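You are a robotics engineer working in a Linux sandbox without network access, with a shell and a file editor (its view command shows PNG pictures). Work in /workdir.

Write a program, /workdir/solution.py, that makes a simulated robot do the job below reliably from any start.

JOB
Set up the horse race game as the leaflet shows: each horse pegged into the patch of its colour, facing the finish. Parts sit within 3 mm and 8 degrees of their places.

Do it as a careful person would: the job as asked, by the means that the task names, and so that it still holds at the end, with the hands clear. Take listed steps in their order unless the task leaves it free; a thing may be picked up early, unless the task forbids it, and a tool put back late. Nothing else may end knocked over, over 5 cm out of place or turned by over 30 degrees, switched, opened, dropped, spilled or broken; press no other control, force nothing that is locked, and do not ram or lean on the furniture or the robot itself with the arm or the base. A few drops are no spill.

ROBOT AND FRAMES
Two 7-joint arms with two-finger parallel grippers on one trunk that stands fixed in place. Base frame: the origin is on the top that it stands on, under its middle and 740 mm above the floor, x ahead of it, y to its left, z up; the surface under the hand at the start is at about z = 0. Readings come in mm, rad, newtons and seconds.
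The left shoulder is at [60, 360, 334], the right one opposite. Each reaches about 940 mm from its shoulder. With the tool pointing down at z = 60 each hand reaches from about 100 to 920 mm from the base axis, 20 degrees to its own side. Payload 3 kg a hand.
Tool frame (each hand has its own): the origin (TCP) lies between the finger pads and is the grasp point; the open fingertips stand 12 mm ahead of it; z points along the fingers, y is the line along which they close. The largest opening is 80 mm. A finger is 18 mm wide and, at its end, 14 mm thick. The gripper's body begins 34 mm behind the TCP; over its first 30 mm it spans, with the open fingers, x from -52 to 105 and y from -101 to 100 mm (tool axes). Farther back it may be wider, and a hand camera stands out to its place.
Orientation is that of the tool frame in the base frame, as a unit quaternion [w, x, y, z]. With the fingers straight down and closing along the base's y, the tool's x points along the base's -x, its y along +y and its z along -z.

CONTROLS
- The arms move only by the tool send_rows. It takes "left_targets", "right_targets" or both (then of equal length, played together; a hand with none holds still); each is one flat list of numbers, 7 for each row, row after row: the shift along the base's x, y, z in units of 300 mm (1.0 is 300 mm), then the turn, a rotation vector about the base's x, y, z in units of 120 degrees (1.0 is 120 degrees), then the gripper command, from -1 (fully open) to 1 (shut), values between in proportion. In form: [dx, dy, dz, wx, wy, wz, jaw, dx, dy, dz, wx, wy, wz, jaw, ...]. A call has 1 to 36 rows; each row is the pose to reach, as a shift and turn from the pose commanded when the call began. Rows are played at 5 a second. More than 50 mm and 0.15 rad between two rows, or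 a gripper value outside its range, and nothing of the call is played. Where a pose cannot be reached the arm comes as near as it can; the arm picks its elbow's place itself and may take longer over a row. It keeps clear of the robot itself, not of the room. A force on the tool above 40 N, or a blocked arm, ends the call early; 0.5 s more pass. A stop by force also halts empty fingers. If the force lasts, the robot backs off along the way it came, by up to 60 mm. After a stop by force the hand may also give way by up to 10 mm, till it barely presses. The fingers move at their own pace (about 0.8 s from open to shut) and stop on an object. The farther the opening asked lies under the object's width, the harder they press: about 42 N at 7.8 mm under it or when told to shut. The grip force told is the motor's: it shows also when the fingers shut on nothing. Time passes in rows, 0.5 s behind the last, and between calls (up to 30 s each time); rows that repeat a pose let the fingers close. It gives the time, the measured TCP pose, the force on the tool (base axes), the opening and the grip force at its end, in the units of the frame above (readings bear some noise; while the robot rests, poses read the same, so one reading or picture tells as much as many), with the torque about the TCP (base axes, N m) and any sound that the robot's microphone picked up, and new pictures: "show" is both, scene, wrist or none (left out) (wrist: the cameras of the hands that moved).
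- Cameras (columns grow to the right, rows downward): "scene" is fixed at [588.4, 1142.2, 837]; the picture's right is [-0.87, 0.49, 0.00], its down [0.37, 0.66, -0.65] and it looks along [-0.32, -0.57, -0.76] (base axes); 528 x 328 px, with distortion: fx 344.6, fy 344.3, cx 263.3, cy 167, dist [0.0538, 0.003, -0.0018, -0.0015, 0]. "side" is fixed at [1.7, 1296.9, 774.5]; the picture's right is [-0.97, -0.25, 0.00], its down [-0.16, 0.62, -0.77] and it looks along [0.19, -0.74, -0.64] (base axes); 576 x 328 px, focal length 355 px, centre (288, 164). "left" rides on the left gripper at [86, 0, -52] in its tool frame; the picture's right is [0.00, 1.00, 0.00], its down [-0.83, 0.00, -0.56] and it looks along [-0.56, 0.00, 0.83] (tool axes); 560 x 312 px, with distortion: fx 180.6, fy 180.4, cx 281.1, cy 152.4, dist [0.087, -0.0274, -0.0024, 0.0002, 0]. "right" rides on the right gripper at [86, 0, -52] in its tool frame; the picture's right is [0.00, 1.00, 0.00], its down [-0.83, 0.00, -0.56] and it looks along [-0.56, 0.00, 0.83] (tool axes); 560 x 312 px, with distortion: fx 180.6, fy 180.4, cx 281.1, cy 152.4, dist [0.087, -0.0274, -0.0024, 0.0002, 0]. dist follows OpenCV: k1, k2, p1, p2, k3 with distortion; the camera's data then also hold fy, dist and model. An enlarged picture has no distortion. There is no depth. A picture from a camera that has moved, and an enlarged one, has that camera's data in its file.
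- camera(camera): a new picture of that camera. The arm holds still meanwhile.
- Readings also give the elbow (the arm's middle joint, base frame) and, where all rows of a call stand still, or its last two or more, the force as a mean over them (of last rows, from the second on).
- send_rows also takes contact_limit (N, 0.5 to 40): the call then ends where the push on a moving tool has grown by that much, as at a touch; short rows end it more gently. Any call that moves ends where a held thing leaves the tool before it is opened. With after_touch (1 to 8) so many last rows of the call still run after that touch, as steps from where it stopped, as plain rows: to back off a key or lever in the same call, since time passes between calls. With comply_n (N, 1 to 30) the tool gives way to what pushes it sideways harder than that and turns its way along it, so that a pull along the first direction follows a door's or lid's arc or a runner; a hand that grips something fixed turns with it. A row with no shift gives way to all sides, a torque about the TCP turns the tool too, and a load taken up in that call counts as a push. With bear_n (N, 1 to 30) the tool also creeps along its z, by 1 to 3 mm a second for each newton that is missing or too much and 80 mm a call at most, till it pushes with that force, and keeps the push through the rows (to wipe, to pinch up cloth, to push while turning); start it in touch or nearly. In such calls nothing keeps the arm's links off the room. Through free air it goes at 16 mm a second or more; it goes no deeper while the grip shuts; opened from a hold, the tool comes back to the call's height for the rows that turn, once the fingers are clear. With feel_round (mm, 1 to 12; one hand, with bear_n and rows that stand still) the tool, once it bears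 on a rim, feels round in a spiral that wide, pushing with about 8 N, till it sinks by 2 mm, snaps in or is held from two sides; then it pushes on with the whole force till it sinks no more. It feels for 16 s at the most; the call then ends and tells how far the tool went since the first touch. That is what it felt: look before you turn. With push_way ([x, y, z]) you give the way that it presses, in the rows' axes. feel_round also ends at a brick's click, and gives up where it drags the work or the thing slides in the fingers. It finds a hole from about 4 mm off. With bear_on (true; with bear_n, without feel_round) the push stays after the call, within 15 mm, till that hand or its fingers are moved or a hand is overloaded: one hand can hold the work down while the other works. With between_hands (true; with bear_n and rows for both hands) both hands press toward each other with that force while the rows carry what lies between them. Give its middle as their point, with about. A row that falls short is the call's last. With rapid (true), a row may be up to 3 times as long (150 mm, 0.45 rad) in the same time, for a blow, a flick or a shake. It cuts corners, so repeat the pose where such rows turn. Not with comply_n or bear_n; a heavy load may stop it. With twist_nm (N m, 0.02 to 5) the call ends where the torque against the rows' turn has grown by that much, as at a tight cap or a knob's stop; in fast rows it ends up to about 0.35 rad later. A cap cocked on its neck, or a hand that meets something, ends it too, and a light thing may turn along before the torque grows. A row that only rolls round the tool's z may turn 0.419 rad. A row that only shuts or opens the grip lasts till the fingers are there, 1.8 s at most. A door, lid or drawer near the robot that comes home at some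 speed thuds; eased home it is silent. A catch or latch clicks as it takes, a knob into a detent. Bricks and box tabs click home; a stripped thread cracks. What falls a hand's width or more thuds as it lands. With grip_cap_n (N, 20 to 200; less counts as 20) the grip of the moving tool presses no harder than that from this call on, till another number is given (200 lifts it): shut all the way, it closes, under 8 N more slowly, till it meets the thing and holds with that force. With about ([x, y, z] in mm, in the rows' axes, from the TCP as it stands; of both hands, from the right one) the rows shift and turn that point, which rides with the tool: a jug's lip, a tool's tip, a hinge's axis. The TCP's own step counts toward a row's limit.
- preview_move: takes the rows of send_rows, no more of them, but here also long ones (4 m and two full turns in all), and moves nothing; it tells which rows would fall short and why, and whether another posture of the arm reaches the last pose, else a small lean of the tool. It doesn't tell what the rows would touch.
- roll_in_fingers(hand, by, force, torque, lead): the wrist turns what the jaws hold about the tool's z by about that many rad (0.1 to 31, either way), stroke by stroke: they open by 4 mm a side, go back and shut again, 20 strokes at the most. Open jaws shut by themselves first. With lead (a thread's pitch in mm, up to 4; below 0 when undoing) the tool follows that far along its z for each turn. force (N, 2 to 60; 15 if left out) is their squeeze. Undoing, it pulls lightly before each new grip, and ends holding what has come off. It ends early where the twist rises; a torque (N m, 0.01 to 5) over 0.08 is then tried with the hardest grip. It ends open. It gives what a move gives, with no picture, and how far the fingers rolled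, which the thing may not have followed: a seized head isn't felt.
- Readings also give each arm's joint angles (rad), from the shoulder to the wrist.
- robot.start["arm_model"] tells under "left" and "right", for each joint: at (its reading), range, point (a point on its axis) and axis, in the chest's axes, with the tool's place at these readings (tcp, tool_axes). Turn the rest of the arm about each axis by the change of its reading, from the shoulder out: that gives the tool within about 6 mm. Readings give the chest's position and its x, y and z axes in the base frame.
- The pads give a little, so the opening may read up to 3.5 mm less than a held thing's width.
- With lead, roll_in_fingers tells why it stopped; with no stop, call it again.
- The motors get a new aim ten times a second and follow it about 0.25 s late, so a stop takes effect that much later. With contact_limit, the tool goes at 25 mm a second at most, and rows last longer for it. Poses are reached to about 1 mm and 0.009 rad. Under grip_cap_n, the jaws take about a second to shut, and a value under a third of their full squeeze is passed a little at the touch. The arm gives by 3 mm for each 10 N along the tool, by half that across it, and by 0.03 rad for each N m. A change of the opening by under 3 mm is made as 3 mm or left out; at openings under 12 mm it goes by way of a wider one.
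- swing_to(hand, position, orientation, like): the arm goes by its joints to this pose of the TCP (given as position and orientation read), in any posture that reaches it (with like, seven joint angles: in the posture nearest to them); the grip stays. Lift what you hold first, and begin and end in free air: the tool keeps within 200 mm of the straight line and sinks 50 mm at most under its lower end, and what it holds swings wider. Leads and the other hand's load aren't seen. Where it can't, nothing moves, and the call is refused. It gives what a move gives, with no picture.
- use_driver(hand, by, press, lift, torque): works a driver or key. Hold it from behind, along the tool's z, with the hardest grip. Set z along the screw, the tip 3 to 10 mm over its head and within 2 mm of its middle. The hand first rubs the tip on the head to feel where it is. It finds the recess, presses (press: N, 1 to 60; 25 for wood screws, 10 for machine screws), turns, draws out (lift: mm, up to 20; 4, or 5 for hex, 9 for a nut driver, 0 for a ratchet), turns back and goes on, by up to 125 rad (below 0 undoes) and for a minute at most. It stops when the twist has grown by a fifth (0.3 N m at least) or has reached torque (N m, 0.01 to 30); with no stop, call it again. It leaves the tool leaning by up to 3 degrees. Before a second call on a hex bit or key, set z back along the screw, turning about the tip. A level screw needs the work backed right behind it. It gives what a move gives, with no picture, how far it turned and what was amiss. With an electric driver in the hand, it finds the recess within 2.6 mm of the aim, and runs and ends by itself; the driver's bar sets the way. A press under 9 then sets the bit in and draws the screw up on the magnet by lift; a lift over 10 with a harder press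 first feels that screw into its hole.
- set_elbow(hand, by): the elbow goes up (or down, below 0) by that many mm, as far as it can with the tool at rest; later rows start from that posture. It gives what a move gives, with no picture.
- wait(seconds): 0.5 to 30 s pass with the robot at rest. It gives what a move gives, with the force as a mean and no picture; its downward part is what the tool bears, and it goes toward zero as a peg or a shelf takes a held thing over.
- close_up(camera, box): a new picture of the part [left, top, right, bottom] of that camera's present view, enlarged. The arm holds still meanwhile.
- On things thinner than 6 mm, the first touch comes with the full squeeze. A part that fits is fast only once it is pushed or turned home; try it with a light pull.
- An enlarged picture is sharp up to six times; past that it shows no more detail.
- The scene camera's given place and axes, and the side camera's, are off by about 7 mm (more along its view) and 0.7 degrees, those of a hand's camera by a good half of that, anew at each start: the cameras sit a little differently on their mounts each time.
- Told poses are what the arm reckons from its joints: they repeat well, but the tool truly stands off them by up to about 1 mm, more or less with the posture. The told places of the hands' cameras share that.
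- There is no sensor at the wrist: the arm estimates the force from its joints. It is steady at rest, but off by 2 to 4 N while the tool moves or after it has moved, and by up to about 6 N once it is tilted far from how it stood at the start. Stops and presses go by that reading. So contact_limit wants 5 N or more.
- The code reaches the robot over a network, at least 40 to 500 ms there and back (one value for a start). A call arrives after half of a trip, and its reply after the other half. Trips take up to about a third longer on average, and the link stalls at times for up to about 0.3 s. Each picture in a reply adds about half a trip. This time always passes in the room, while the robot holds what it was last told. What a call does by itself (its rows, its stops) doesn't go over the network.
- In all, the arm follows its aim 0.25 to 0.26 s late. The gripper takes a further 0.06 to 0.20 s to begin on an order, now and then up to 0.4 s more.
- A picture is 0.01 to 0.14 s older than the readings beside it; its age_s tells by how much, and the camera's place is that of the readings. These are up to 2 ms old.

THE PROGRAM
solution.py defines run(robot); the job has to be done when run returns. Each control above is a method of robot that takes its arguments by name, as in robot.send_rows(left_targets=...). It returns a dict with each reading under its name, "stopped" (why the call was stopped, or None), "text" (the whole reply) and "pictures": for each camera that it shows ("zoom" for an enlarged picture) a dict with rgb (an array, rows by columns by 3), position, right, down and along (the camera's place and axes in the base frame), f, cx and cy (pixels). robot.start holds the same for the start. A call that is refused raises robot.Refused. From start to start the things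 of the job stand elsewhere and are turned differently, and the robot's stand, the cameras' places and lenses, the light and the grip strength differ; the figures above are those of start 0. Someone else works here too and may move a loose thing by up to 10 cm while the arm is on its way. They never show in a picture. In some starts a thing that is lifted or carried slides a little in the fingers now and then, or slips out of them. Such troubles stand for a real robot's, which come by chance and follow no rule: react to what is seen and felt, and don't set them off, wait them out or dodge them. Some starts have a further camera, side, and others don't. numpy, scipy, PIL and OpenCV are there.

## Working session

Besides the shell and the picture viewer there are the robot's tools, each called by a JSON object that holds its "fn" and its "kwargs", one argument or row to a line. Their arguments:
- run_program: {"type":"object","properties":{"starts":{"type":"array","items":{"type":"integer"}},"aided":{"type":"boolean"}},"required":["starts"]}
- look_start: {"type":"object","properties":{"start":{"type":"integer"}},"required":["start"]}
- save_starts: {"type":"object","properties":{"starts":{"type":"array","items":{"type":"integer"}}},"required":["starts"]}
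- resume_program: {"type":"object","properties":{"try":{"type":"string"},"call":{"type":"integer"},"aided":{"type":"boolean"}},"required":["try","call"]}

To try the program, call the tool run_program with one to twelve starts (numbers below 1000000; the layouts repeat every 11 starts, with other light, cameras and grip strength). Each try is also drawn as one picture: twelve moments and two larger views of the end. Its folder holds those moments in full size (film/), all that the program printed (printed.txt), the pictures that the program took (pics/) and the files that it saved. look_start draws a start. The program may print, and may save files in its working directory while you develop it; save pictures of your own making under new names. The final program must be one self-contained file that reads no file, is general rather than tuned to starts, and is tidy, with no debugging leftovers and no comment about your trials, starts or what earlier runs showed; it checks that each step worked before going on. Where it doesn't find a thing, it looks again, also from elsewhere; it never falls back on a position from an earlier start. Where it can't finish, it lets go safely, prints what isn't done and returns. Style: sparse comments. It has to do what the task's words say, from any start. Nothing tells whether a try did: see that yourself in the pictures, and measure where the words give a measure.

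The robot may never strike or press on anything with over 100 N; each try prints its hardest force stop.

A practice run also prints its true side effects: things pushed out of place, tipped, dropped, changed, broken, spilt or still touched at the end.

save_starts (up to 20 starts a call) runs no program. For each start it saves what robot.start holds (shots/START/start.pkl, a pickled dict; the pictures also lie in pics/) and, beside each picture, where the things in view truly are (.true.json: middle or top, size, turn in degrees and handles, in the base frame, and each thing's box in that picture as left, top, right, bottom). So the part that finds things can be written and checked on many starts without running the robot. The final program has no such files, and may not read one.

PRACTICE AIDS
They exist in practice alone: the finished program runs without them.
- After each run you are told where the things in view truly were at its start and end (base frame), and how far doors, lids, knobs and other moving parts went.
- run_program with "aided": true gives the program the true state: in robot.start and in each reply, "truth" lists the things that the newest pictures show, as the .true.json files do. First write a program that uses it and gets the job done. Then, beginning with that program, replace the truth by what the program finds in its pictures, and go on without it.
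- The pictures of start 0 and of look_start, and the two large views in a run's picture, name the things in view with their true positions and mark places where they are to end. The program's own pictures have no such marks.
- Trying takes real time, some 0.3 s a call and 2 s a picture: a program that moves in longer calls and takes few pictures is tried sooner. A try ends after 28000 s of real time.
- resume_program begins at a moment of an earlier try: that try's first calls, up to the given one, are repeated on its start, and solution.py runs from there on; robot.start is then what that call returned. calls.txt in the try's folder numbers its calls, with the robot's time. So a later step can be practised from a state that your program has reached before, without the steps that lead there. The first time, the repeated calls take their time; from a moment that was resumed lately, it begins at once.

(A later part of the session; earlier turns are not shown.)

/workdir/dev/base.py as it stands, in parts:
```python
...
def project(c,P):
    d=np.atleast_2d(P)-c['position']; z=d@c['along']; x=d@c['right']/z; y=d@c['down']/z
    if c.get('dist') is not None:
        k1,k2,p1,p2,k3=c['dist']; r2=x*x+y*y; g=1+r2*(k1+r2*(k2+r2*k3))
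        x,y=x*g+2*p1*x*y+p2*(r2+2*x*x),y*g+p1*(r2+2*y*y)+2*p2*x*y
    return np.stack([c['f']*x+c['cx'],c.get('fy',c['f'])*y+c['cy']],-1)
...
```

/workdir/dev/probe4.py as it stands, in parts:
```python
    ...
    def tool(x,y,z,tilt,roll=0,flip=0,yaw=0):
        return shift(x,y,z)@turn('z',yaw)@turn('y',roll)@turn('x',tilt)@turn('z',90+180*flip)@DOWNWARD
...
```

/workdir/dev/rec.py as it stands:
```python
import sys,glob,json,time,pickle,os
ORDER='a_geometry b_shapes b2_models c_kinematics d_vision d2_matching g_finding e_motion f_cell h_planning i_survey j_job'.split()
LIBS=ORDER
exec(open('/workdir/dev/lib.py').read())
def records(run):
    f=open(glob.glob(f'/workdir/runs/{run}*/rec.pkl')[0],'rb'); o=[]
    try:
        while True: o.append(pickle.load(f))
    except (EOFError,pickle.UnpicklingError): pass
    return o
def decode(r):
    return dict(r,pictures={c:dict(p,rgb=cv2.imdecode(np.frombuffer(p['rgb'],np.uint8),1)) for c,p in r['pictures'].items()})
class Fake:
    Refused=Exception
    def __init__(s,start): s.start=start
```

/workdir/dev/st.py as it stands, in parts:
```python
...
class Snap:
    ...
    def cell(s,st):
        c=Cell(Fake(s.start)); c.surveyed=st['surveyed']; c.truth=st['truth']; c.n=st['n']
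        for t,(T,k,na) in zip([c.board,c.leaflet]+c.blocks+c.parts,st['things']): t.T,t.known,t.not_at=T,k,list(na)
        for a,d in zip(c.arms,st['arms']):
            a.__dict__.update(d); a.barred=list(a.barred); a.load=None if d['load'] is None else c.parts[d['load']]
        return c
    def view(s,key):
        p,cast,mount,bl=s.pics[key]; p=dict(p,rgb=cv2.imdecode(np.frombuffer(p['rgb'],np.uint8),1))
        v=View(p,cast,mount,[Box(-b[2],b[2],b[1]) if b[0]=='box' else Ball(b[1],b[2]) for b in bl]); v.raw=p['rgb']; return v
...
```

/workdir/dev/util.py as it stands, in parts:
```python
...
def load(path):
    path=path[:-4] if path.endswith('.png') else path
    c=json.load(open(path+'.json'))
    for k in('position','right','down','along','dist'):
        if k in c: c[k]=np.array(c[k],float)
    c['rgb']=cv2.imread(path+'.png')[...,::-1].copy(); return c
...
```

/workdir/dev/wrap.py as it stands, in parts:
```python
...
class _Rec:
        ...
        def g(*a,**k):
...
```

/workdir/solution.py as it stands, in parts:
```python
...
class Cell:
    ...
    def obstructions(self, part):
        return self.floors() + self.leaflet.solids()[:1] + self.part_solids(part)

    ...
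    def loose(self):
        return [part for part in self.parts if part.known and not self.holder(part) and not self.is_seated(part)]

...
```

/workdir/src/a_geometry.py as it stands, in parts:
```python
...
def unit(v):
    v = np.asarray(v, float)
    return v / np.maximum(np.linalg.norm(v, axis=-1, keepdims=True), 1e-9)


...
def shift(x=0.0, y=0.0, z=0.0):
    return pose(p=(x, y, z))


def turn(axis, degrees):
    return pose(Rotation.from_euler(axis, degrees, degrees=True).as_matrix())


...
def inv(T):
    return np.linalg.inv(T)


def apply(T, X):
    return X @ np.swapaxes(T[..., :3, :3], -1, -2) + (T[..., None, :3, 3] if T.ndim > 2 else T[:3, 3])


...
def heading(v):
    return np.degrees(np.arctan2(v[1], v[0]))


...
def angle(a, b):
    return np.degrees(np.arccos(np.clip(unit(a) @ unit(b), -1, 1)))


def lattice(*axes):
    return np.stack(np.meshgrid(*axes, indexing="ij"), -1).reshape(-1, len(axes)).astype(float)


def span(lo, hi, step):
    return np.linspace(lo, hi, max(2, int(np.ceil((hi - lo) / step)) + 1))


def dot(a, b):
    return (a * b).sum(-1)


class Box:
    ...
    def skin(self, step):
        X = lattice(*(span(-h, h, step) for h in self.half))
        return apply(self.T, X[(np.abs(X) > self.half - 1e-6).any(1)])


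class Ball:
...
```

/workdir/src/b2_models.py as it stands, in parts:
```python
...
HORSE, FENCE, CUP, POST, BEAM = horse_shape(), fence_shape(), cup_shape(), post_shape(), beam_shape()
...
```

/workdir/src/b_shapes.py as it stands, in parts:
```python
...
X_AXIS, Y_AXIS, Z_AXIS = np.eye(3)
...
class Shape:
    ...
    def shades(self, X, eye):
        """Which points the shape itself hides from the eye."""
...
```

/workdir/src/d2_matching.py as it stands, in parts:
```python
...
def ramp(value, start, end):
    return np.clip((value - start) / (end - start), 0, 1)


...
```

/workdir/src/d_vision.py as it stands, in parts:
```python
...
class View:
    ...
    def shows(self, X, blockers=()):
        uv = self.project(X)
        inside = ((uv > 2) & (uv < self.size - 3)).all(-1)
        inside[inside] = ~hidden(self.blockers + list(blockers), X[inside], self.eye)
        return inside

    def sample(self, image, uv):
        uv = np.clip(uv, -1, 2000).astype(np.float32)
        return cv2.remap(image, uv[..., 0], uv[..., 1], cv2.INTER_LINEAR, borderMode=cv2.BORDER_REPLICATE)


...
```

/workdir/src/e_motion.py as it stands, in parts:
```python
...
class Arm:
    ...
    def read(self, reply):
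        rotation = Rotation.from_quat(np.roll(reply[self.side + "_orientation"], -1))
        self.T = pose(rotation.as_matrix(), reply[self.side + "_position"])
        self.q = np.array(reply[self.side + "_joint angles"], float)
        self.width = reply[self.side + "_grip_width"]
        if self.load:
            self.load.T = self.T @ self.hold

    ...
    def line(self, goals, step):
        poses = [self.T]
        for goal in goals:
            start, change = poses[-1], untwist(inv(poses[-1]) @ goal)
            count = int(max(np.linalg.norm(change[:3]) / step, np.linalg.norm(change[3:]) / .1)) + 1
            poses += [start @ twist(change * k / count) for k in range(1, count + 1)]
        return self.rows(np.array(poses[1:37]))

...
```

```bash
cd /workdir; cat src/e_motion.py
```

```text
# ---------------------------------------------------------------- moving an arm

JOINT_PACE = np.array([1, 1, 1, 1, .7, .7, .5])
TRANSIT_GAP = 14


class Halt(Exception):
    """A step did not work out."""


class Refusal(Halt):
    """The robot would not make a move."""


class Stuck(Halt):
    """There is no step to take."""


class Lost(Stuck):
    """A part is nowhere to be seen."""


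class Arm:
    def __init__(self, cell, side):
        self.cell, self.side = cell, side
        self.chain = Chain(cell.robot.start, side)
        self.lens = cell.robot.start["pictures"][side]
        self.cast, self.mount = colour_cast(self.lens["rgb"]), EYE
        self.load = self.hold = self.grasp = None
        self.opening, self.reluctance, self.barred, self.is_gauged = 80.0, 0, [], False
        self.read(cell.robot.start)
        self.rest = self.q

    @property
    def other(self):
        return next(arm for arm in self.cell.arms if arm is not self)

    @property
    def is_parked(self):
        return self.travel(self.rest) < .2

    def read(self, reply):
        rotation = Rotation.from_quat(np.roll(reply[self.side + "_orientation"], -1))
        self.T = pose(rotation.as_matrix(), reply[self.side + "_position"])
        self.q = np.array(reply[self.side + "_joint angles"], float)
        self.width = reply[self.side + "_grip_width"]
        if self.load:
            self.load.T = self.T @ self.hold

    def take(self, part, hold):
        self.load, self.hold, self.grasp, part.rivals = part, hold, hold, []

    def held(self):
        return Hold(self.hold, self.width + 1, 0)

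    def links(self, q=None):
        centres = self.chain.balls(self.chain.frames(self.q if q is None else q))[0]
        return [Ball(centre, radius) for centre, radius in zip(centres, BALLS[:, 4])]

    def hand(self, q=None):
        T = self.T if q is None else self.chain.frames(q)[0, 6]
        return [box.at(T) for box in PALM + fingers(self.width)]

    def body(self):
        return self.links() + self.hand()

    def berth(self, q=None):
        """The arm and the stand as the other arm has to pass them."""
        return STAND + [ball.grown(10) for ball in self.links(q)] + self.hand(q)

    def outline(self):
        points = hand_points(self.width, fine=False)
        return np.vstack([points, apply(self.hold, self.load.shape.hull)]) if self.load else points

    def gaps(self, q, points, *groups):
        """For each posture its least gap to the arm itself, to what the robot keeps off, and to each group of solids."""
        frames = self.chain.frames(q)
        balls, X, radii = self.chain.balls(frames), apply(frames[:, 6], points), BALLS[:, 4]
        own = [np.linalg.norm(X - balls[:, i, None], axis=-1) - radii[i] for i in range(WRIST - 1)]
        own += [np.linalg.norm(balls[:, WRIST:] - balls[:, i, None], axis=-1) - radii[i] - radii[WRIST:] for i in range(ELBOW)]
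        others = [[clearance(solids, X[:, :count]), clearance(solids, balls[:, UPPER_ARM:], 95) - radii[UPPER_ARM:]]
                  for solids, count in [(KEEP_OFF, HAND_COUNT)] + [(solids, None) for solids in groups]]
        return np.column_stack([np.hstack(gaps).min(1) for gaps in [own] + others])

    def room(self, q, points, solids):
        return self.gaps(q, points, solids).min(1)

    def is_free(self, q):
        """Which postures are well up in free air while the other arm rests."""
        solids = self.cell.solids(self.load) + self.other.berth(self.other.rest) + self.cell.low_air()
        return self.room(q, self.outline(), solids) > TRANSIT_GAP + 6

    def travel(self, q, start=None):
        return np.abs((q - (self.q if start is None else start)) * JOINT_PACE).max(-1)

    def nearest_posture(self, T, like):
        options = self.chain.postures(T[None])[0]
        distance = np.nan_to_num(np.linalg.norm(options - like, axis=1), nan=np.inf)
        return options[distance.argmin()] if distance.min() < 2 else None

    def moved(self, q, up=0, back=0):
        """The posture near q with the tool raised or drawn back, or None."""
        return self.nearest_posture(shift(z=up) @ self.chain.frames(q)[0, 6] @ shift(z=-back), q)

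    def folded(self, first, last):
        return np.array([first, -.45, 0, 2.35, 0, 1.24, last])

    def detours(self, goal):
        ends = [self.q, goal, (self.q + goal) / 2]
        raised = [self.moved(q, rise) for q in ends for rise in (45, 110, 200, 320)]
        facing = [heading(self.chain.frames(q)[0, 6, :3, 3] - self.chain.shoulder) for q in ends[:2]]
        folded = [self.folded(np.radians(a) * self.chain.signs[0], q[6]) for a in facing + [0] for q in ends[:2]]
        eased = [(a + b) / 2 for a, b in zip(ends, (folded[0], folded[3]))]
        return [q for q in raised + folded + eased if q is not None]

    def byways(self, goal):
        """Free postures scattered round both ends of a way and between them."""
        centres = np.repeat([self.q, goal, self.q, goal, (self.q + goal) / 2], 60, 0)
        spread = np.repeat([.12, .12, .35, .35, .5], 60)[:, None] / JOINT_PACE
        q = centres + spread * np.random.default_rng(0).normal(size=centres.shape)
        free = (self.chain.strain(q) < 6) & (self.chain.slack(q).min(1) > .1) & self.is_free(q)
        return [posture for group, keep in zip(np.split(q, 5), np.split(free, 5)) for posture in group[keep][:6]]

    def route(self, goal, between, barred):
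        """Those of the postures between through which the goal is reached in free air, or None."""
        groups = [self.cell.solids(self.load), self.other.berth()] + [[layer] for layer in self.cell.low_air()]
        nodes, points = [self.q, goal] + between, self.outline()
        tight = self.gaps(np.array(nodes[:2]), points, *groups) - 1.5
        if tight[1, :4].min() < 0:
            return None

        def passable(i, j):
            if any(self.travel(nodes[i], a) + self.travel(nodes[j], b) < .1 for a, b in barred):
                return False
            q = np.linspace(nodes[i], nodes[j], int(self.travel(nodes[j], nodes[i]) / .025) + 3)
            need = np.minimum(*(tight[k] + 40 * self.travel(q, nodes[k])[:, None] for k in (0, 1)))
            return (self.gaps(q, points, *groups) >= np.minimum(need, TRANSIT_GAP)).all()

        queue, reached = [(0, 0, (0,))], set()
        while queue:
            _, cost, path = heapq.heappop(queue)
            last = path[-1]
            if last in reached or (last and not passable(path[-2], last)):
                continue
            if last == 1:
                return [nodes[i] for i in path[1:]]
            reached.add(last)
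            for i in set(range(len(nodes))) - reached:
                further = cost + .6 + self.travel(nodes[i], nodes[last])
                heapq.heappush(queue, (further + self.travel(nodes[i], goal), further, path + (i,)))
        return None

    def legs(self, start, end):
        """Splits a swing so that the tool keeps near the straight line in each leg."""
        track = self.chain.frames(np.linspace(start, end, 9))[:, 6, :3, 3]
        bow = np.linalg.norm(track - np.linspace(track[0], track[-1], 9), axis=1).max()
        if bow < 130 and track[:, 2].min() > min(track[0, 2], track[-1, 2]) - 30:
            return [end]
        return self.legs(start, (start + end) / 2) + self.legs((start + end) / 2, end)

    def trace(self, q):
        """Rows along the track that the tool takes in a swing."""
        track = self.chain.frames(np.linspace(self.q, q, 200))[:, 6]
        steps = np.array([untwist(step) for step in inv(track[:-1]) @ track[1:]])
        length = np.cumsum(np.maximum(np.linalg.norm(steps[:, :3], axis=1) / 36, np.linalg.norm(steps[:, 3:], axis=1) / .11))
        marks = np.linspace(0, length[-1], int(length[-1]) + 2)[1:37]
        return self.rows(track[1:][np.searchsorted(length, marks - 1e-9)])

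    def swing(self, q):
        """Goes to a posture by the joints, or by rows where the robot won't swing; False if it will do neither."""
        T = self.chain.frames(q)[0, 6]
        try:
            reply = self.cell.call("swing_to", hand=self.side, position=T[:3, 3].tolist(), like=q.tolist(),
                                   orientation=np.roll(Rotation.from_matrix(T[:3, :3]).as_quat(), 1).tolist())
        except Refusal:
            rows = self.trace(q)
            if not self.reaches(rows):
                return False
            reply = self.cell.call("send_rows", **rows)
        self.check(reply)
        return True

    def follow(self, path):
        """Swings through postures till the arm has strayed from them; gives a stretch that was refused, if any."""
        for goal in path:
            start = self.q
            for q in self.legs(start, goal):
                if not self.swing(q):
                    return [(start, goal), (self.q, goal)]
                if self.travel(q) > .2:
                    return []
        return []

    def go(self, goal):
        """Brings the arm to a posture, or one with the same tool pose, through free air; False if there is no way."""
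        barred, T = [], self.chain.frames(goal)[0, 6]
        for _ in range(7):
            between = self.detours(goal)
            path = self.route(goal, between, barred) or self.route(goal, between + self.byways(goal), barred)
            if not path or len(barred) > 6:
                break
            barred += self.follow(path)
            if np.abs(apply(self.T, PALM_CORNERS) - apply(T, PALM_CORNERS)).max() < 8:
                return True
        return False

    def rows(self, poses):
        moves = (poses[:, :3, 3] - self.T[:3, 3]) / 300
        spins = Rotation.from_matrix(poses[:, :3, :3] @ self.T[:3, :3].T).as_rotvec() / np.radians(120)
        return {self.side + "_targets": np.c_[moves, spins, np.full(len(poses), 1 - self.opening / 40)].ravel().tolist()}

    def line(self, goals, step):
        poses = [self.T]
        for goal in goals:
            start, change = poses[-1], untwist(inv(poses[-1]) @ goal)
            count = int(max(np.linalg.norm(change[:3]) / step, np.linalg.norm(change[3:]) / .1)) + 1
            poses += [start @ twist(change * k / count) for k in range(1, count + 1)]
        return self.rows(np.array(poses[1:37]))

    def reaches(self, rows):
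        return "fall short" not in self.cell.robot.preview_move(**rows)["text"]

    def slide(self, *goals, step=25, **options):
        """Moves the tool in straight lines; True if it was stopped on the way."""
        reply = self.cell.call("send_rows", **self.line(goals, step), **options)
        self.check(reply, may_stop=True)
        return bool(reply["stopped"])

    def feel_down(self):
        """Bears down lightly and feels round for a hole."""
        rows = self.rows(np.array([self.T] * 2))
        self.check(self.cell.call("send_rows", **rows, bear_n=10, feel_round=3, push_way=[0, 0, -1]), may_stop=True)

    def rise(self, height):
        self.slide(shift(z=min(height, 12)) @ self.T, shift(z=height) @ self.T)

    def grip(self, opening):
        self.opening = float(opening)
        self.cell.call("send_rows", **{self.side + "_targets": [0] * 6 + [1 - self.opening / 40]})

    def check(self, reply, may_stop=False):
        if self.load and self.width < 3:
            part, self.load = self.load, None
            part.known = False
            raise Halt(f"the {part.name} slipped out")
        if reply["stopped"] and not may_stop:
            raise Halt(f"the {self.side} arm was stopped")

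    def choose_rest(self):
        """Folded, and turned as far outwards as the room allows."""
        outward = np.sign(self.chain.shoulder[1]) * self.chain.signs[0]
        options = np.array([self.folded(outward * a, -.8) for a in np.radians([-20, 0, 20, 45, 70, 90])])
        free = self.room(options, hand_points(80, fine=False), self.cell.bounds()) > 20
        self.rest = options[np.flatnonzero(free).max(initial=0)]

    def park(self):
        return self.is_parked or self.go(self.rest)

    def approach(self, q, up=0, back=0):
        """Goes to above or behind a posture, which is barred from then on if there is no way right up to it."""
        goal = self.moved(q, up, back)
        if goal is None or not self.go(goal) or not self.reaches(self.line(self.chain.frames(q)[:, 6], 25)):
            self.barred.append(q)
            raise Halt(f"the {self.side} arm has no way there")

    def free_postures(self, poses, before, things, robot):
        """For each tool pose the easiest posture that is clear there and at the pose before it, and its cost."""
        options, earlier = self.chain.postures(poses), self.chain.postures(before)
        strain, hand = np.maximum(self.chain.strain(options), self.chain.strain(earlier)), hand_points(20, fine=False)
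        strain[self.travel(options, earlier) > .7] = np.inf
        for barred in self.barred:
            strain[self.travel(options, barred) < .2] = np.inf
            strain[np.linalg.norm((poses - self.chain.frames(barred)[0, 6])[:, :3, 3], axis=1) < 80] += 2.5
        q, cost = options[:, 0].copy(), np.full(len(poses), np.inf)
        for choice in strain.argsort(1).T[[0, 3, 7, 12]]:
            rows = np.flatnonzero(strain[np.arange(len(poses)), choice] < np.minimum(cost, 14))
            if len(rows):
                there, above = options[rows, choice[rows]], earlier[rows, choice[rows]]
                gap = np.min([self.room(there, hand[:0], things), self.room(there, hand, robot),
                              self.room(above, hand, things + robot)], 0)
                trial = strain[rows, choice[rows]] + 2 * crowding(gap * .4, 1.6)
                better = rows[trial < cost[rows]]
                q[better], cost[better] = options[better, choice[better]], trial[trial < cost[rows]]
        return q, cost

    def best_postures(self, poses):
        """For each tool pose the easiest posture and its cost."""
        q = self.chain.postures(poses)
        cost = self.chain.strain(q) + .35 * np.nan_to_num(self.travel(q))
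        return q[np.arange(len(q)), cost.argmin(1)], cost.min(1)

    def look(self, points, zoom=None):
        """A picture of the hand's camera that takes in these points."""
        d = apply(inv(self.T @ CAMERA @ self.mount), points)
        ray = d[:, :2] / np.maximum(d[:, 2:], 1)
        ray *= 1 + .06 * dot(ray, ray).clip(0, 1.5)[:, None]
        uv = ray * self.lens["f"] + [self.lens["cx"], self.lens["cy"]]
        view = View(self.cell.photograph(self.side, uv.min(0) - 4, uv.max(0) + 4, zoom), self.cast, self.mount)
        hand = [box.at(view.tool) for box in PALM[:3] + fingers(self.width)]
        view.blockers = hand + self.links()[:WRIST] + self.other.body() + STAND
        return view
```

```bash
cd /workdir; cat > dev/x2.py <<'E'
exec(open('/workdir/dev/st.py').read())
ims=[]
for run in ['042_start994','042_start995','042_start997','042_start1000','040_start881','040_start884']:
    S=Snap(run)
    st=[e for e in S.steps if e[0]=='stock'][0]
    c=S.cell([e for e in S.steps if e[0]=='advance'][0][1]); beam=c.parts[-1]
    best=[]
    for k in st[2]:
        v=S.view(k); e=apply(inv(beam.T),v.eye); s=np.sign(e[1])
        X=np.array([[(s*-x,8*s,z) for x in np.arange(-90,90,.15)] for z in np.arange(28,-2,-.15)])
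        P=apply(beam.T,X); sh=v.shows(P[::20,::20]).mean()
        q=abs(e[1])/np.linalg.norm(e)**2*v.f*sh**4
        best.append((q,v.sample(v.raw,v.project(P)),s))
    q,im,s=max(best,key=lambda b:b[0]); print(run,q,s,beam.T[:3,3],heading(beam.T[:3,0]))
    im=im.copy()
    for x in range(-80,81,10): cv2.line(im,(int((x+90)/.15),0),(int((x+90)/.15),12 if x else 25),(255,255,0),1)
    ims.append(im)
cv2.imwrite('/workdir/dev/g.png',np.vstack(ims)[...,::-1])
E
python dev/x2.py
```

```text
042_start994 0.7228997233504648 1.0 [276.   -5.7   0. ] 0.4488881454585362
042_start995 0.7335875584463888 1.0 [270.3  -7.7  -0. ] 0.732977581514838
042_start997 0.6883900515494525 1.0 [334.9  -3.5  -0. ] 0.19892786161593592
042_start1000 0.7196282254433445 1.0 [ 275.3 -407.    -0. ] -3.8456506678154128
040_start881 0.6080220533404891 1.0 [ 343.8 -108.9    0. ] 4.310656766987731
040_start884 0.7426559399728215 1.0 [272.8  -4.5  -0. ] 1.3708022320598774
```

View /workdir/dev/g.png

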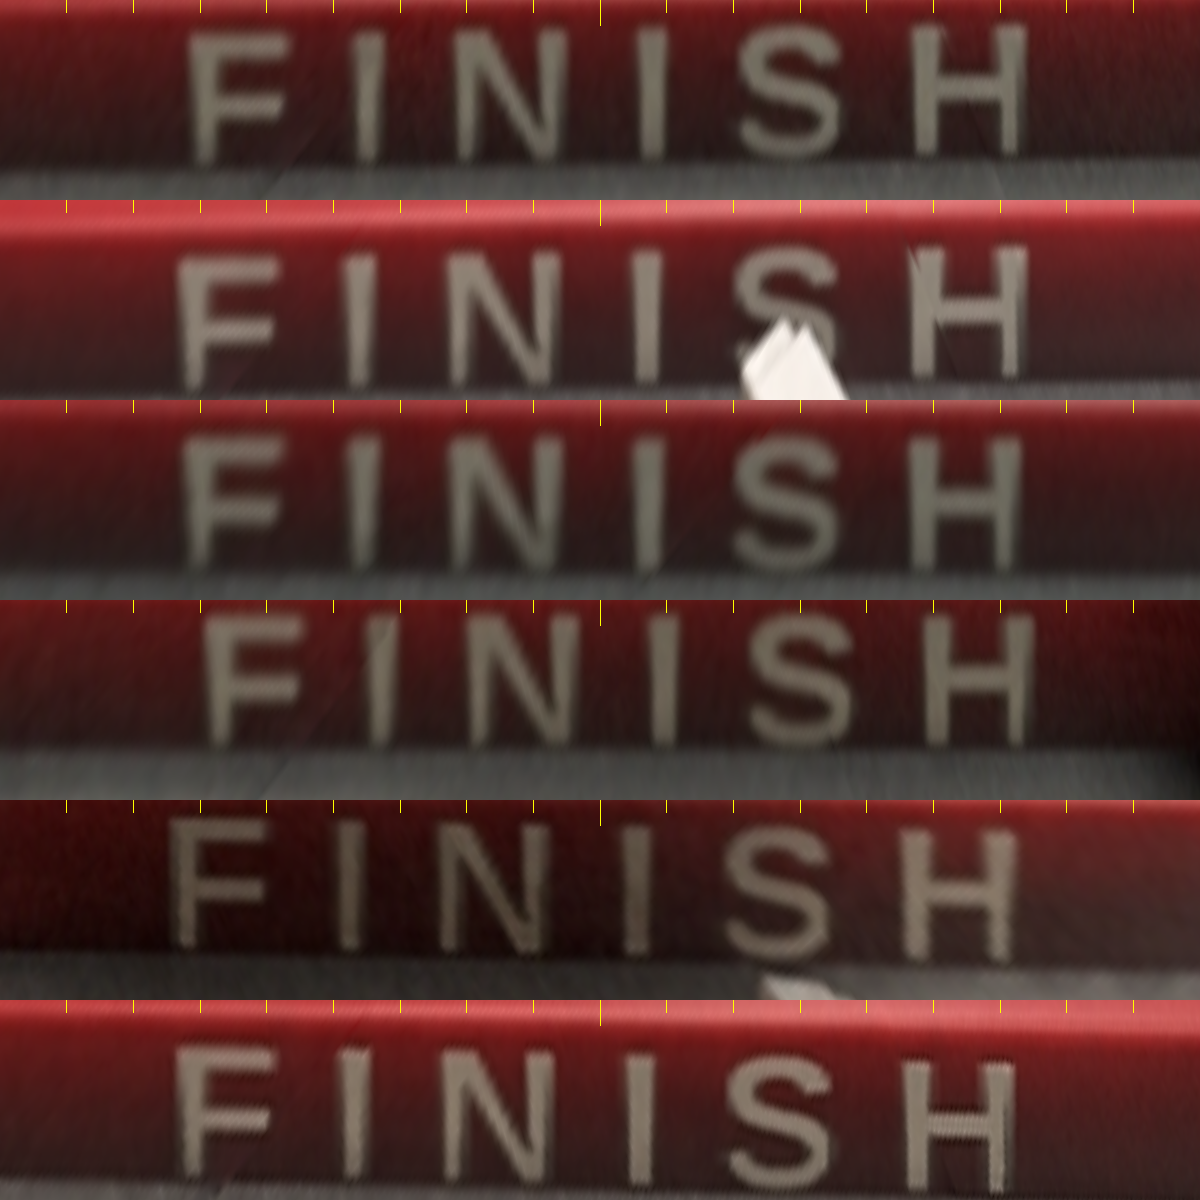

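```bash
cd /workdir; cat > dev/replay.py <<'E'
import sys,pickle,glob,os,time
os.environ['OMP_NUM_THREADS']='1'
run=sys.argv[1]; d=f'/workdir/runs/{run}'
src=open(d+'/solution.py').read().split('# DEV')[0]
G={}; exec(src,G); np,cv2=G['np'],G['cv2']
f=open(d+'/rec.pkl','rb')
class Refused(Exception): pass
class Done(BaseException): pass
class Rep:
    def __init__(s): s.start=pickle.load(f); s.Refused=Refused; s.n=0
    def __getattr__(s,name):
        def g(**k):
            try: n,kk,r=pickle.load(f)
            except EOFError: raise Done('eof')
            s.n+=1
            if n!=name: raise Done(f'diverged at {s.n}')
            if isinstance(r,str): raise Refused(r)
            return dict(r,pictures={c:dict(p,rgb=cv2.imdecode(np.frombuffer(p['rgb'],np.uint8),1)) for c,p in r['pictures'].items()})
        return g
R=Rep(); os.makedirs('/workdir/dev/samples',exist_ok=True); out=open(f'/workdir/dev/samples/{run}.pkl','wb')
V=G['View']; init=V.__init__; count=[0]
def init2(s,picture,cast=1,mount=G['EYE'],blockers=()):
    init(s,picture,cast,mount,blockers); s.args=(picture,cast)
V.__init__=init2
def solid(b): return ('box',b.T,b.half) if hasattr(b,'half') else ('ball',b.centre,b.extent)
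def view(v):
    if getattr(v,'key',None) is None:
        v.key=count[0]; count[0]+=1; p,cast=v.args
        pickle.dump(('view',v.key,dict(p,rgb=cv2.imencode('.png',p['rgb'])[1].tobytes()),cast,G['inv'](v.told)@v.T,[solid(b) for b in v.blockers]),out)
    return v.key
def note(ctx,cell,part,T,views):
    if T is not None and part.name in('fence','post','beam') and views:
        pickle.dump((ctx,R.n,part.name,T,[view(v) for v in views],[solid(b) for b in cell.obstructions(part)]),out)
def wrap(name,after):
    f0=G[name]
    def g(*a,**k):
        r=f0(*a,**k); after(r,*a,**k); return r
    G[name]=g
wrap('inspect',lambda r,arm,part:note('inspect',arm.cell,part,r[1],[r[0]]))
wrap('gauge',lambda r,arm,v,**k:note('gauge',arm.cell,arm.load,v.tool@arm.hold,[v]))
wrap('check_seat',lambda r,c,p,seat,vs:r and note('seat',c,p,p.T,vs))
wrap('take_stock',lambda r,c,vs,*a:[note('stock',c,p,p.T,vs) for p in c.loose()])
try: G['run'](R)
except Done as e: print(run,e)
print(run,'calls',R.n)
E
(for r in 042_start994 042_start995 042_start997 042_start1000 042_start1001 042_start992 042_start993 042_start996 042_start998 042_start999 042_start991 040_start880 040_start882 040_start885; do echo $r; done | xargs -P2 -n1 python dev/replay.py > dev/replay.out 2>&1 &) ; sleep 400; cat dev/replay.out
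```

```text
The game is set up.
042_start995 calls 452
The game is set up.
042_start994 calls 444
Setback: the cup slipped out
Setback: the post slipped out
The game is set up.
042_start1000 calls 462
```

```bash
cd /workdir; cp -r src src_bak12; cat > dev/x3.py <<'E'
exec(open('/workdir/dev/st.py').read())
def samples(run):
    f=open(f'/workdir/dev/samples/{run}.pkl','rb'); pics={}; views={}
    sol=lambda bl:[Box(-b[2],b[2],b[1]) if b[0]=='box' else Ball(b[1],b[2]) for b in bl]
    def view(k):
        if k not in views:
            if len(views)>12: views.pop(next(iter(views)))
            p,cast,mount,bl=pics[k]; p=dict(p,rgb=cv2.imdecode(np.frombuffer(p['rgb'],np.uint8),1))
            views[k]=View(p,cast,mount,sol(bl)); views[k].raw=p['rgb']
        return views[k]
    try:
        while True:
            e=pickle.load(f)
            if e[0]=='view': pics[e[1]]=e[2:]
            else: yield e[0],e[1],e[2],e[3],[view(k) for k in e[4]],sol(e[5])
    except (EOFError,pickle.UnpicklingError): pass
E
cat > dev/x4.py <<'E'
exec(open('/workdir/dev/x3.py').read())
X,N=FENCE.skin,FENCE.normals
ft=np.where(FENCE.colours=='wood',-1,(X[:,2]>29.9)&(np.hypot(np.abs(X[:,0])-48,X[:,1])<3))
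X,N=BEAM.skin,BEAM.normals; u=-X[:,0]*N[:,1]; band=(np.abs(N[:,1])>.5)&(np.abs(X[:,2]-13)<8.5)
bt=band*((np.abs(u[:,None]-[-60.5,-36,-21,-8,7,48,61]).min(1)<1.6)*1-(np.abs(u+28)<4))
TELL={'fence':(FENCE,ft,shift(z=30)@turn('x',180)),'beam':(BEAM,bt,shift(z=26)@turn('x',180))}
def misfit(shape,tell,T,view,blockers,shifts):
    X,N,pale=shape.skin[tell!=0],shape.normals[tell!=0],tell[tell!=0]>0
    eye=apply(inv(T),view.eye)
    w=dot(N,unit(eye-X)).clip(0)*view.shows(apply(T,X+.5*N),blockers)*~shape.shades(X+.55*N,eye)
    rgb=view.sample(view.rgb,view.project(apply(T,X+shifts[:,None])))+5
    return (np.abs(ramp(rgb.min(-1)/rgb.max(-1),.58,.76)-pale)@w).min(),w.sum()
for run in sys.argv[1:]:
  print(run)
  for ctx,n,name,T,views,bl in samples(run):
    if name=='post': continue
    shape,tell,F=TELL[name]; sh=lattice(span(-3,3,1) if name=='beam' else (0,),(0,),(0,))
    m=np.array([[misfit(shape,tell,P,v,bl,sh) for P in (T,T@F)] for v in views]).sum(0)
    e=m[0,0]-m[1,0]
    print(f'{n:4d} {ctx:8s}{name:6s} tilt {angle(T[:3,2],Z_AXIS):3.0f} own {m[0,0]:5.1f}/{m[0,1]:5.1f} twin {m[1,0]:5.1f}/{m[1,1]:5.1f}  e {e:6.1f}','<<<' if e>0 else '')
E
python dev/x4.py 042_start994 042_start995; cat dev/replay.out
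```

```text
042_start994
  70 stock   fence  tilt 180 own  82.8/102.2 twin   0.0/ 34.8  e   82.8 <<<
  70 stock   fence  tilt   0 own  14.3/ 31.2 twin  44.0/ 44.0  e  -29.7 
  70 stock   fence  tilt   0 own   0.0/ 35.6 twin  87.3/102.2  e  -87.3 
  70 stock   fence  tilt   0 own   0.0/ 43.6 twin 150.4/150.4  e -150.4 
  70 stock   beam   tilt   0 own  20.4/171.1 twin  70.7/179.6  e  -50.3 
 115 stock   fence  tilt 180 own 166.0/212.3 twin   0.0/ 64.7  e  166.0 <<<
 115 stock   fence  tilt   0 own  22.9/ 53.7 twin  88.4/ 88.4  e  -65.5 
 115 stock   fence  tilt   0 own   0.0/ 58.5 twin 149.7/190.9  e -149.7 
 115 stock   fence  tilt   0 own   0.0/ 79.2 twin 259.1/283.6  e -259.1 
 115 stock   beam   tilt   0 own  22.3/316.8 twin 116.9/306.0  e  -94.6 
 243 inspect fence  tilt   0 own   0.0/ 16.3 twin  32.9/ 32.9  e  -32.9 
 247 gauge   fence  tilt   1 own   0.0/ 14.3 twin  25.7/ 34.1  e  -25.7 
 251 gauge   fence  tilt   1 own   0.0/ 14.3 twin  21.1/ 34.1  e  -21.1 
 253 gauge   fence  tilt   0 own   0.0/ 14.3 twin  21.0/ 34.1  e  -21.0 
 255 gauge   fence  tilt   0 own   0.0/ 14.3 twin  21.2/ 34.1  e  -21.2 
 258 seat    fence  tilt   0 own   0.0/ 16.3 twin  27.2/ 32.8  e  -27.2 
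 263 inspect fence  tilt   0 own   2.7/ 15.5 twin  41.7/ 41.7  e  -39.0 
 267 gauge   fence  tilt   1 own   3.6/ 13.3 twin  21.5/ 21.5  e  -17.9 
 271 gauge   fence  tilt   0 own   2.0/ 13.3 twin  21.5/ 21.5  e  -19.5 
 273 gauge   fence  tilt   0 own   2.8/ 13.3 twin  21.5/ 21.5  e  -18.7 
 276 gauge   fence  tilt   0 own   0.0/  5.2 twin  21.5/ 21.5  e  -21.5 
 279 seat    fence  tilt   0 own   0.0/ 12.7 twin  41.8/ 41.8  e  -41.8 
 284 inspect fence  tilt   0 own   0.0/ 16.9 twin  33.9/ 33.9  e  -33.9 
 288 gauge   fence  tilt   0 own   0.0/ 15.5 twin  35.0/ 35.0  e  -35.0 
 298 gauge   fence  tilt   5 own   0.0/ 15.2 twin  36.8/ 36.8  e  -36.8 
 302 gauge   fence  tilt   0 own   0.0/ 15.2 twin  36.8/ 36.8  e  -36.8 
 304 gauge   fence  tilt   1 own   0.0/ 15.1 twin  36.8/ 36.8  e  -36.8 
 306 gauge   fence  tilt   0 own   0.0/ 15.1 twin  36.8/ 36.8  e  -36.8 
 309 seat    fence  tilt   0 own   0.0/ 16.8 twin  33.5/ 33.7  e  -33.5 
 318 inspect fence  tilt 180 own  32.8/ 41.8 twin   0.0/ 12.6  e   32.8 <<<
 322 gauge   fence  tilt 180 own  21.2/ 21.4 twin   0.1/ 13.2  e   21.2 <<<
 329 gauge   fence  tilt 129 own  21.4/ 21.4 twin   1.0/ 13.2  e   20.4 <<<
 337 gauge   fence  tilt 129 own  12.1/ 14.9 twin   3.9/ 34.8  e    8.2 <<<
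 345 gauge   fence  tilt   4 own  11.4/ 14.9 twin   8.2/ 34.8  e    3.3 <<<
 347 gauge   fence  tilt   4 own   9.1/ 14.9 twin  12.3/ 34.7  e   -3.2 
 349 gauge   fence  tilt   4 own   9.8/ 14.9 twin  11.1/ 34.7  e   -1.3 
 355 seat    fence  tilt   0 own   6.6/ 16.7 twin  15.8/ 32.2  e   -9.1 
 381 seat    fence  tilt   0 own   5.1/ 12.5 twin  29.0/ 44.0  e  -23.9 
 381 seat    fence  tilt   0 own   0.0/ 12.9 twin  40.9/ 44.0  e  -40.9 
 381 seat    fence  tilt   0 own   0.0/ 10.6 twin  45.8/ 45.8  e  -45.8 
 381 seat    fence  tilt   0 own   0.0/ 10.4 twin  45.8/ 45.8  e  -45.8 
 423 inspect beam   tilt   0 own   0.0/  0.0 twin   0.0/  0.0  e    0.0 
 427 gauge   beam   tilt   0 own   0.0/  0.0 twin   0.0/  0.0  e    0.0 
 430 gauge   beam   tilt   0 own   0.0/  0.0 twin   0.0/  0.0  e    0.0 
 432 gauge   beam   tilt   1 own   0.0/  0.0 twin   0.0/  0.0  e    0.0 
 434 gauge   beam   tilt   0 own   0.0/  0.0 twin   0.0/  0.0  e    0.0 
 437 seat    beam   tilt   0 own   0.0/  0.0 twin   0.0/  0.0  e    0.0 
 442 seat    fence  tilt   0 own   7.5/ 11.4 twin  25.2/ 44.9  e  -17.7 
 442 seat    fence  tilt   0 own   0.0/ 15.5 twin  39.5/ 39.8  e  -39.5 
 442 seat    fence  tilt   0 own   0.0/ 13.0 twin  34.9/ 43.9  e  -34.9 
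 442 seat    fence  tilt   0 own   0.0/ 10.3 twin  45.7/ 45.7  e  -45.7 
 442 seat    beam   tilt   0 own   4.1/ 19.1 twin   8.9/ 20.0  e   -4.8 
042_start995
  72 stock   fence  tilt   0 own  21.3/ 67.1 twin  87.6/ 88.3  e  -66.3 
  72 stock   fence  tilt   0 own   0.0/ 31.5 twin  65.1/ 78.9  e  -65.1 
  72 stock   fence  tilt   0 own   0.0/ 34.7 twin  85.0/102.1  e  -85.0 
  72 stock   fence  tilt   0 own   7.2/ 38.3 twin  72.8/105.5  e  -65.6 
  72 stock   beam   tilt   0 own  14.2/156.1 twin  40.5/126.9  e  -26.3 
 120 stock   fence  tilt   0 own  39.2/130.1 twin 214.7/220.3  e -175.5 
 120 stock   fence  tilt   0 own   0.0/ 54.5 twin 136.5/168.0  e -136.5 
 120 stock   fence  tilt   0 own   0.0/ 64.4 twin 169.2/212.3  e -169.2 
 120 stock   fence  tilt   0 own  12.1/ 80.4 twin 130.4/195.7  e -118.3 
 120 stock   beam   tilt   0 own  16.5/291.3 twin  78.0/229.9  e  -61.4 
 274 inspect fence  tilt   0 own   0.0/ 15.5 twin  34.5/ 34.5  e  -34.5 
 278 gauge   fence  tilt   0 own   0.0/ 12.7 twin  36.5/ 36.5  e  -36.5 
 284 gauge   fence  tilt   0 own   0.0/ 12.6 twin  35.4/ 36.5  e  -35.4 
 286 gauge   fence  tilt   0 own   0.0/ 12.6 twin  22.9/ 36.5  e  -22.9 
 288 gauge   fence  tilt   1 own   0.0/ 12.6 twin  23.5/ 36.5  e  -23.5 
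 291 seat    fence  tilt   0 own   0.0/ 15.4 twin  29.0/ 34.7  e  -29.0 
 296 inspect fence  tilt   0 own   0.0/  7.2 twin  20.4/ 20.4  e  -20.4 
 300 gauge   fence  tilt   0 own   0.0/  4.8 twin  21.9/ 21.9  e  -21.9 
 304 gauge   fence  tilt   0 own   0.0/  4.8 twin  21.9/ 21.9  e  -21.9 
 306 gauge   fence  tilt   0 own   0.0/  4.8 twin  19.7/ 21.9  e  -19.7 
 308 gauge   fence  tilt   0 own   0.0/  4.7 twin  21.9/ 21.9  e  -21.9 
 311 seat    fence  tilt   0 own   0.0/  7.3 twin  20.4/ 20.4  e  -20.4 
 316 inspect fence  tilt   0 own   0.0/ 16.9 twin  33.9/ 33.9  e  -33.9 
 320 gauge   fence  tilt   0 own   0.0/ 15.4 twin  37.3/ 37.3  e  -37.3 
 324 gauge   fence  tilt   0 own   0.0/ 15.5 twin  37.3/ 37.3  e  -37.3 
 326 gauge   fence  tilt   0 own   0.0/ 15.5 twin  37.3/ 37.3  e  -37.3 
 328 gauge   fence  tilt   0 own   0.0/ 15.4 twin  37.3/ 37.3  e  -37.3 
 331 seat    fence  tilt   0 own   0.0/ 16.9 twin  33.8/ 33.8  e  -33.8 
 338 inspect fence  tilt   0 own   1.4/ 16.8 twin  32.2/ 44.0  e  -30.8 
 342 gauge   fence  tilt   0 own   1.8/ 18.7 twin  20.6/ 20.6  e  -18.8 
 349 gauge   fence  tilt   1 own   3.8/ 17.3 twin  21.1/ 21.1  e  -17.4 
 353 gauge   fence  tilt   4 own   3.5/ 17.3 twin  21.1/ 21.1  e  -17.6 
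 355 gauge   fence  tilt   4 own   1.1/ 17.3 twin  22.9/ 22.9  e  -21.8 
 357 gauge   fence  tilt   4 own   0.0/ 17.3 twin  22.8/ 22.9  e  -22.8 
 363 seat    fence  tilt   0 own   0.0/  8.8 twin  45.0/ 45.0  e  -45.0 
 388 seat    fence  tilt   0 own   0.0/ 13.8 twin  42.2/ 42.9  e  -42.2 
 388 seat    fence  tilt   0 own   0.0/ 12.2 twin  44.6/ 44.6  e  -44.6 
 388 seat    fence  tilt   0 own   0.0/ 11.2 twin  45.0/ 45.0  e  -45.0 
 388 seat    fence  tilt   0 own   0.0/ 10.3 twin  45.3/ 45.3  e  -45.3 
 432 inspect beam   tilt   0 own   0.0/  0.0 twin   0.0/  0.0  e    0.0 
 436 gauge   beam   tilt   0 own   0.0/  0.0 twin   0.0/  0.0  e    0.0 
 439 gauge   beam   tilt   0 own   0.0/  0.0 twin   0.0/  0.0  e    0.0 
 441 gauge   beam   tilt   0 own   0.0/  0.0 twin   0.0/  0.0  e    0.0 
 443 gauge   beam   tilt   0 own   0.0/  0.0 twin   0.0/  0.0  e    0.0 
 446 seat    beam   tilt   0 own   0.0/  0.0 twin   0.0/  0.0  e    0.0 
 451 seat    fence  tilt   0 own   0.0/ 12.0 twin  44.8/ 44.8  e  -44.8 
 451 seat    fence  tilt   0 own   0.0/ 17.1 twin  34.9/ 34.9  e  -34.9 
 451 seat    fence  tilt   0 own   0.0/ 11.6 twin  44.9/ 44.9  e  -44.9 
 451 seat    fence  tilt   0 own   0.0/ 16.0 twin  38.3/ 38.4  e  -38.3 
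 451 seat    beam   tilt   0 own   7.7/ 38.2 twin  18.6/ 36.6  e  -10.9 
The game is set up.
042_start995 calls 452
The game is set up.
042_start994 calls 444
Setback: the cup slipped out
Setback: the post slipped out
The game is set up.
042_start1000 calls 462
The game is set up.
042_start997 calls 501
```

```bash
cd /workdir; cat > dev/x5.py <<'E'
exec(open('/workdir/dev/x4.py').read().split('for run in')[0])
H={}
for run in sys.argv[1:]:
  for ctx,n,name,T,views,bl in samples(run):
    if name=='post' or ctx=='seat' and n>380: continue
    shape,tell,F=TELL[name]
    if run.endswith('994') and name=='fence' and (318<=n<=355 or T[2,2]<-.9): T=T@F
    if name=='fence' and ctx=='stock': continue
    for view in views:
        X,N,pale=shape.skin[tell!=0],shape.normals[tell!=0],tell[tell!=0]>0
        eye=apply(inv(T),view.eye)
        w=dot(N,unit(eye-X)).clip(0)*view.shows(apply(T,X+.5*N),bl)*~shape.shades(X+.55*N,eye)
        rgb=view.sample(view.rgb,view.project(apply(T,X[None])))[0]+5; r=rgb.min(-1)/rgb.max(-1)
        for p in (0,1):
            H[name,p]=H.get((name,p),0)+np.histogram(r,np.arange(.2,1.01,.05),weights=w*(pale==p))[0]
print('          ',np.arange(20,100,5))
for k in H: print(k,(100*H[k]/H[k].sum()).round().astype(int),round(H[k].sum()))
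E
python dev/x5.py $(ls dev/samples | sed 's/.pkl//'); cat dev/replay.out | grep calls
```

```text
           [20 25 30 35 40 45 50 55 60 65 70 75 80 85 90 95]
('beam', 0) [ 0  2  9 16 16 16 12  9  5  3  4  3  2  1  1  0] 604
('beam', 1) [ 0  0  0  1  1  1  1  2  4  4  7 14 27 29  6  1] 1681
('fence', 0) [ 0  0  0  0  2 14 25 23 16  7  4  5  2  1  1  0] 506
('fence', 1) [ 0  0  0  0  0  0  0  0  0  0  0  0  0  5 49 46] 1239
042_start995 calls 452
042_start994 calls 444
042_start1000 calls 462
042_start997 calls 501
```

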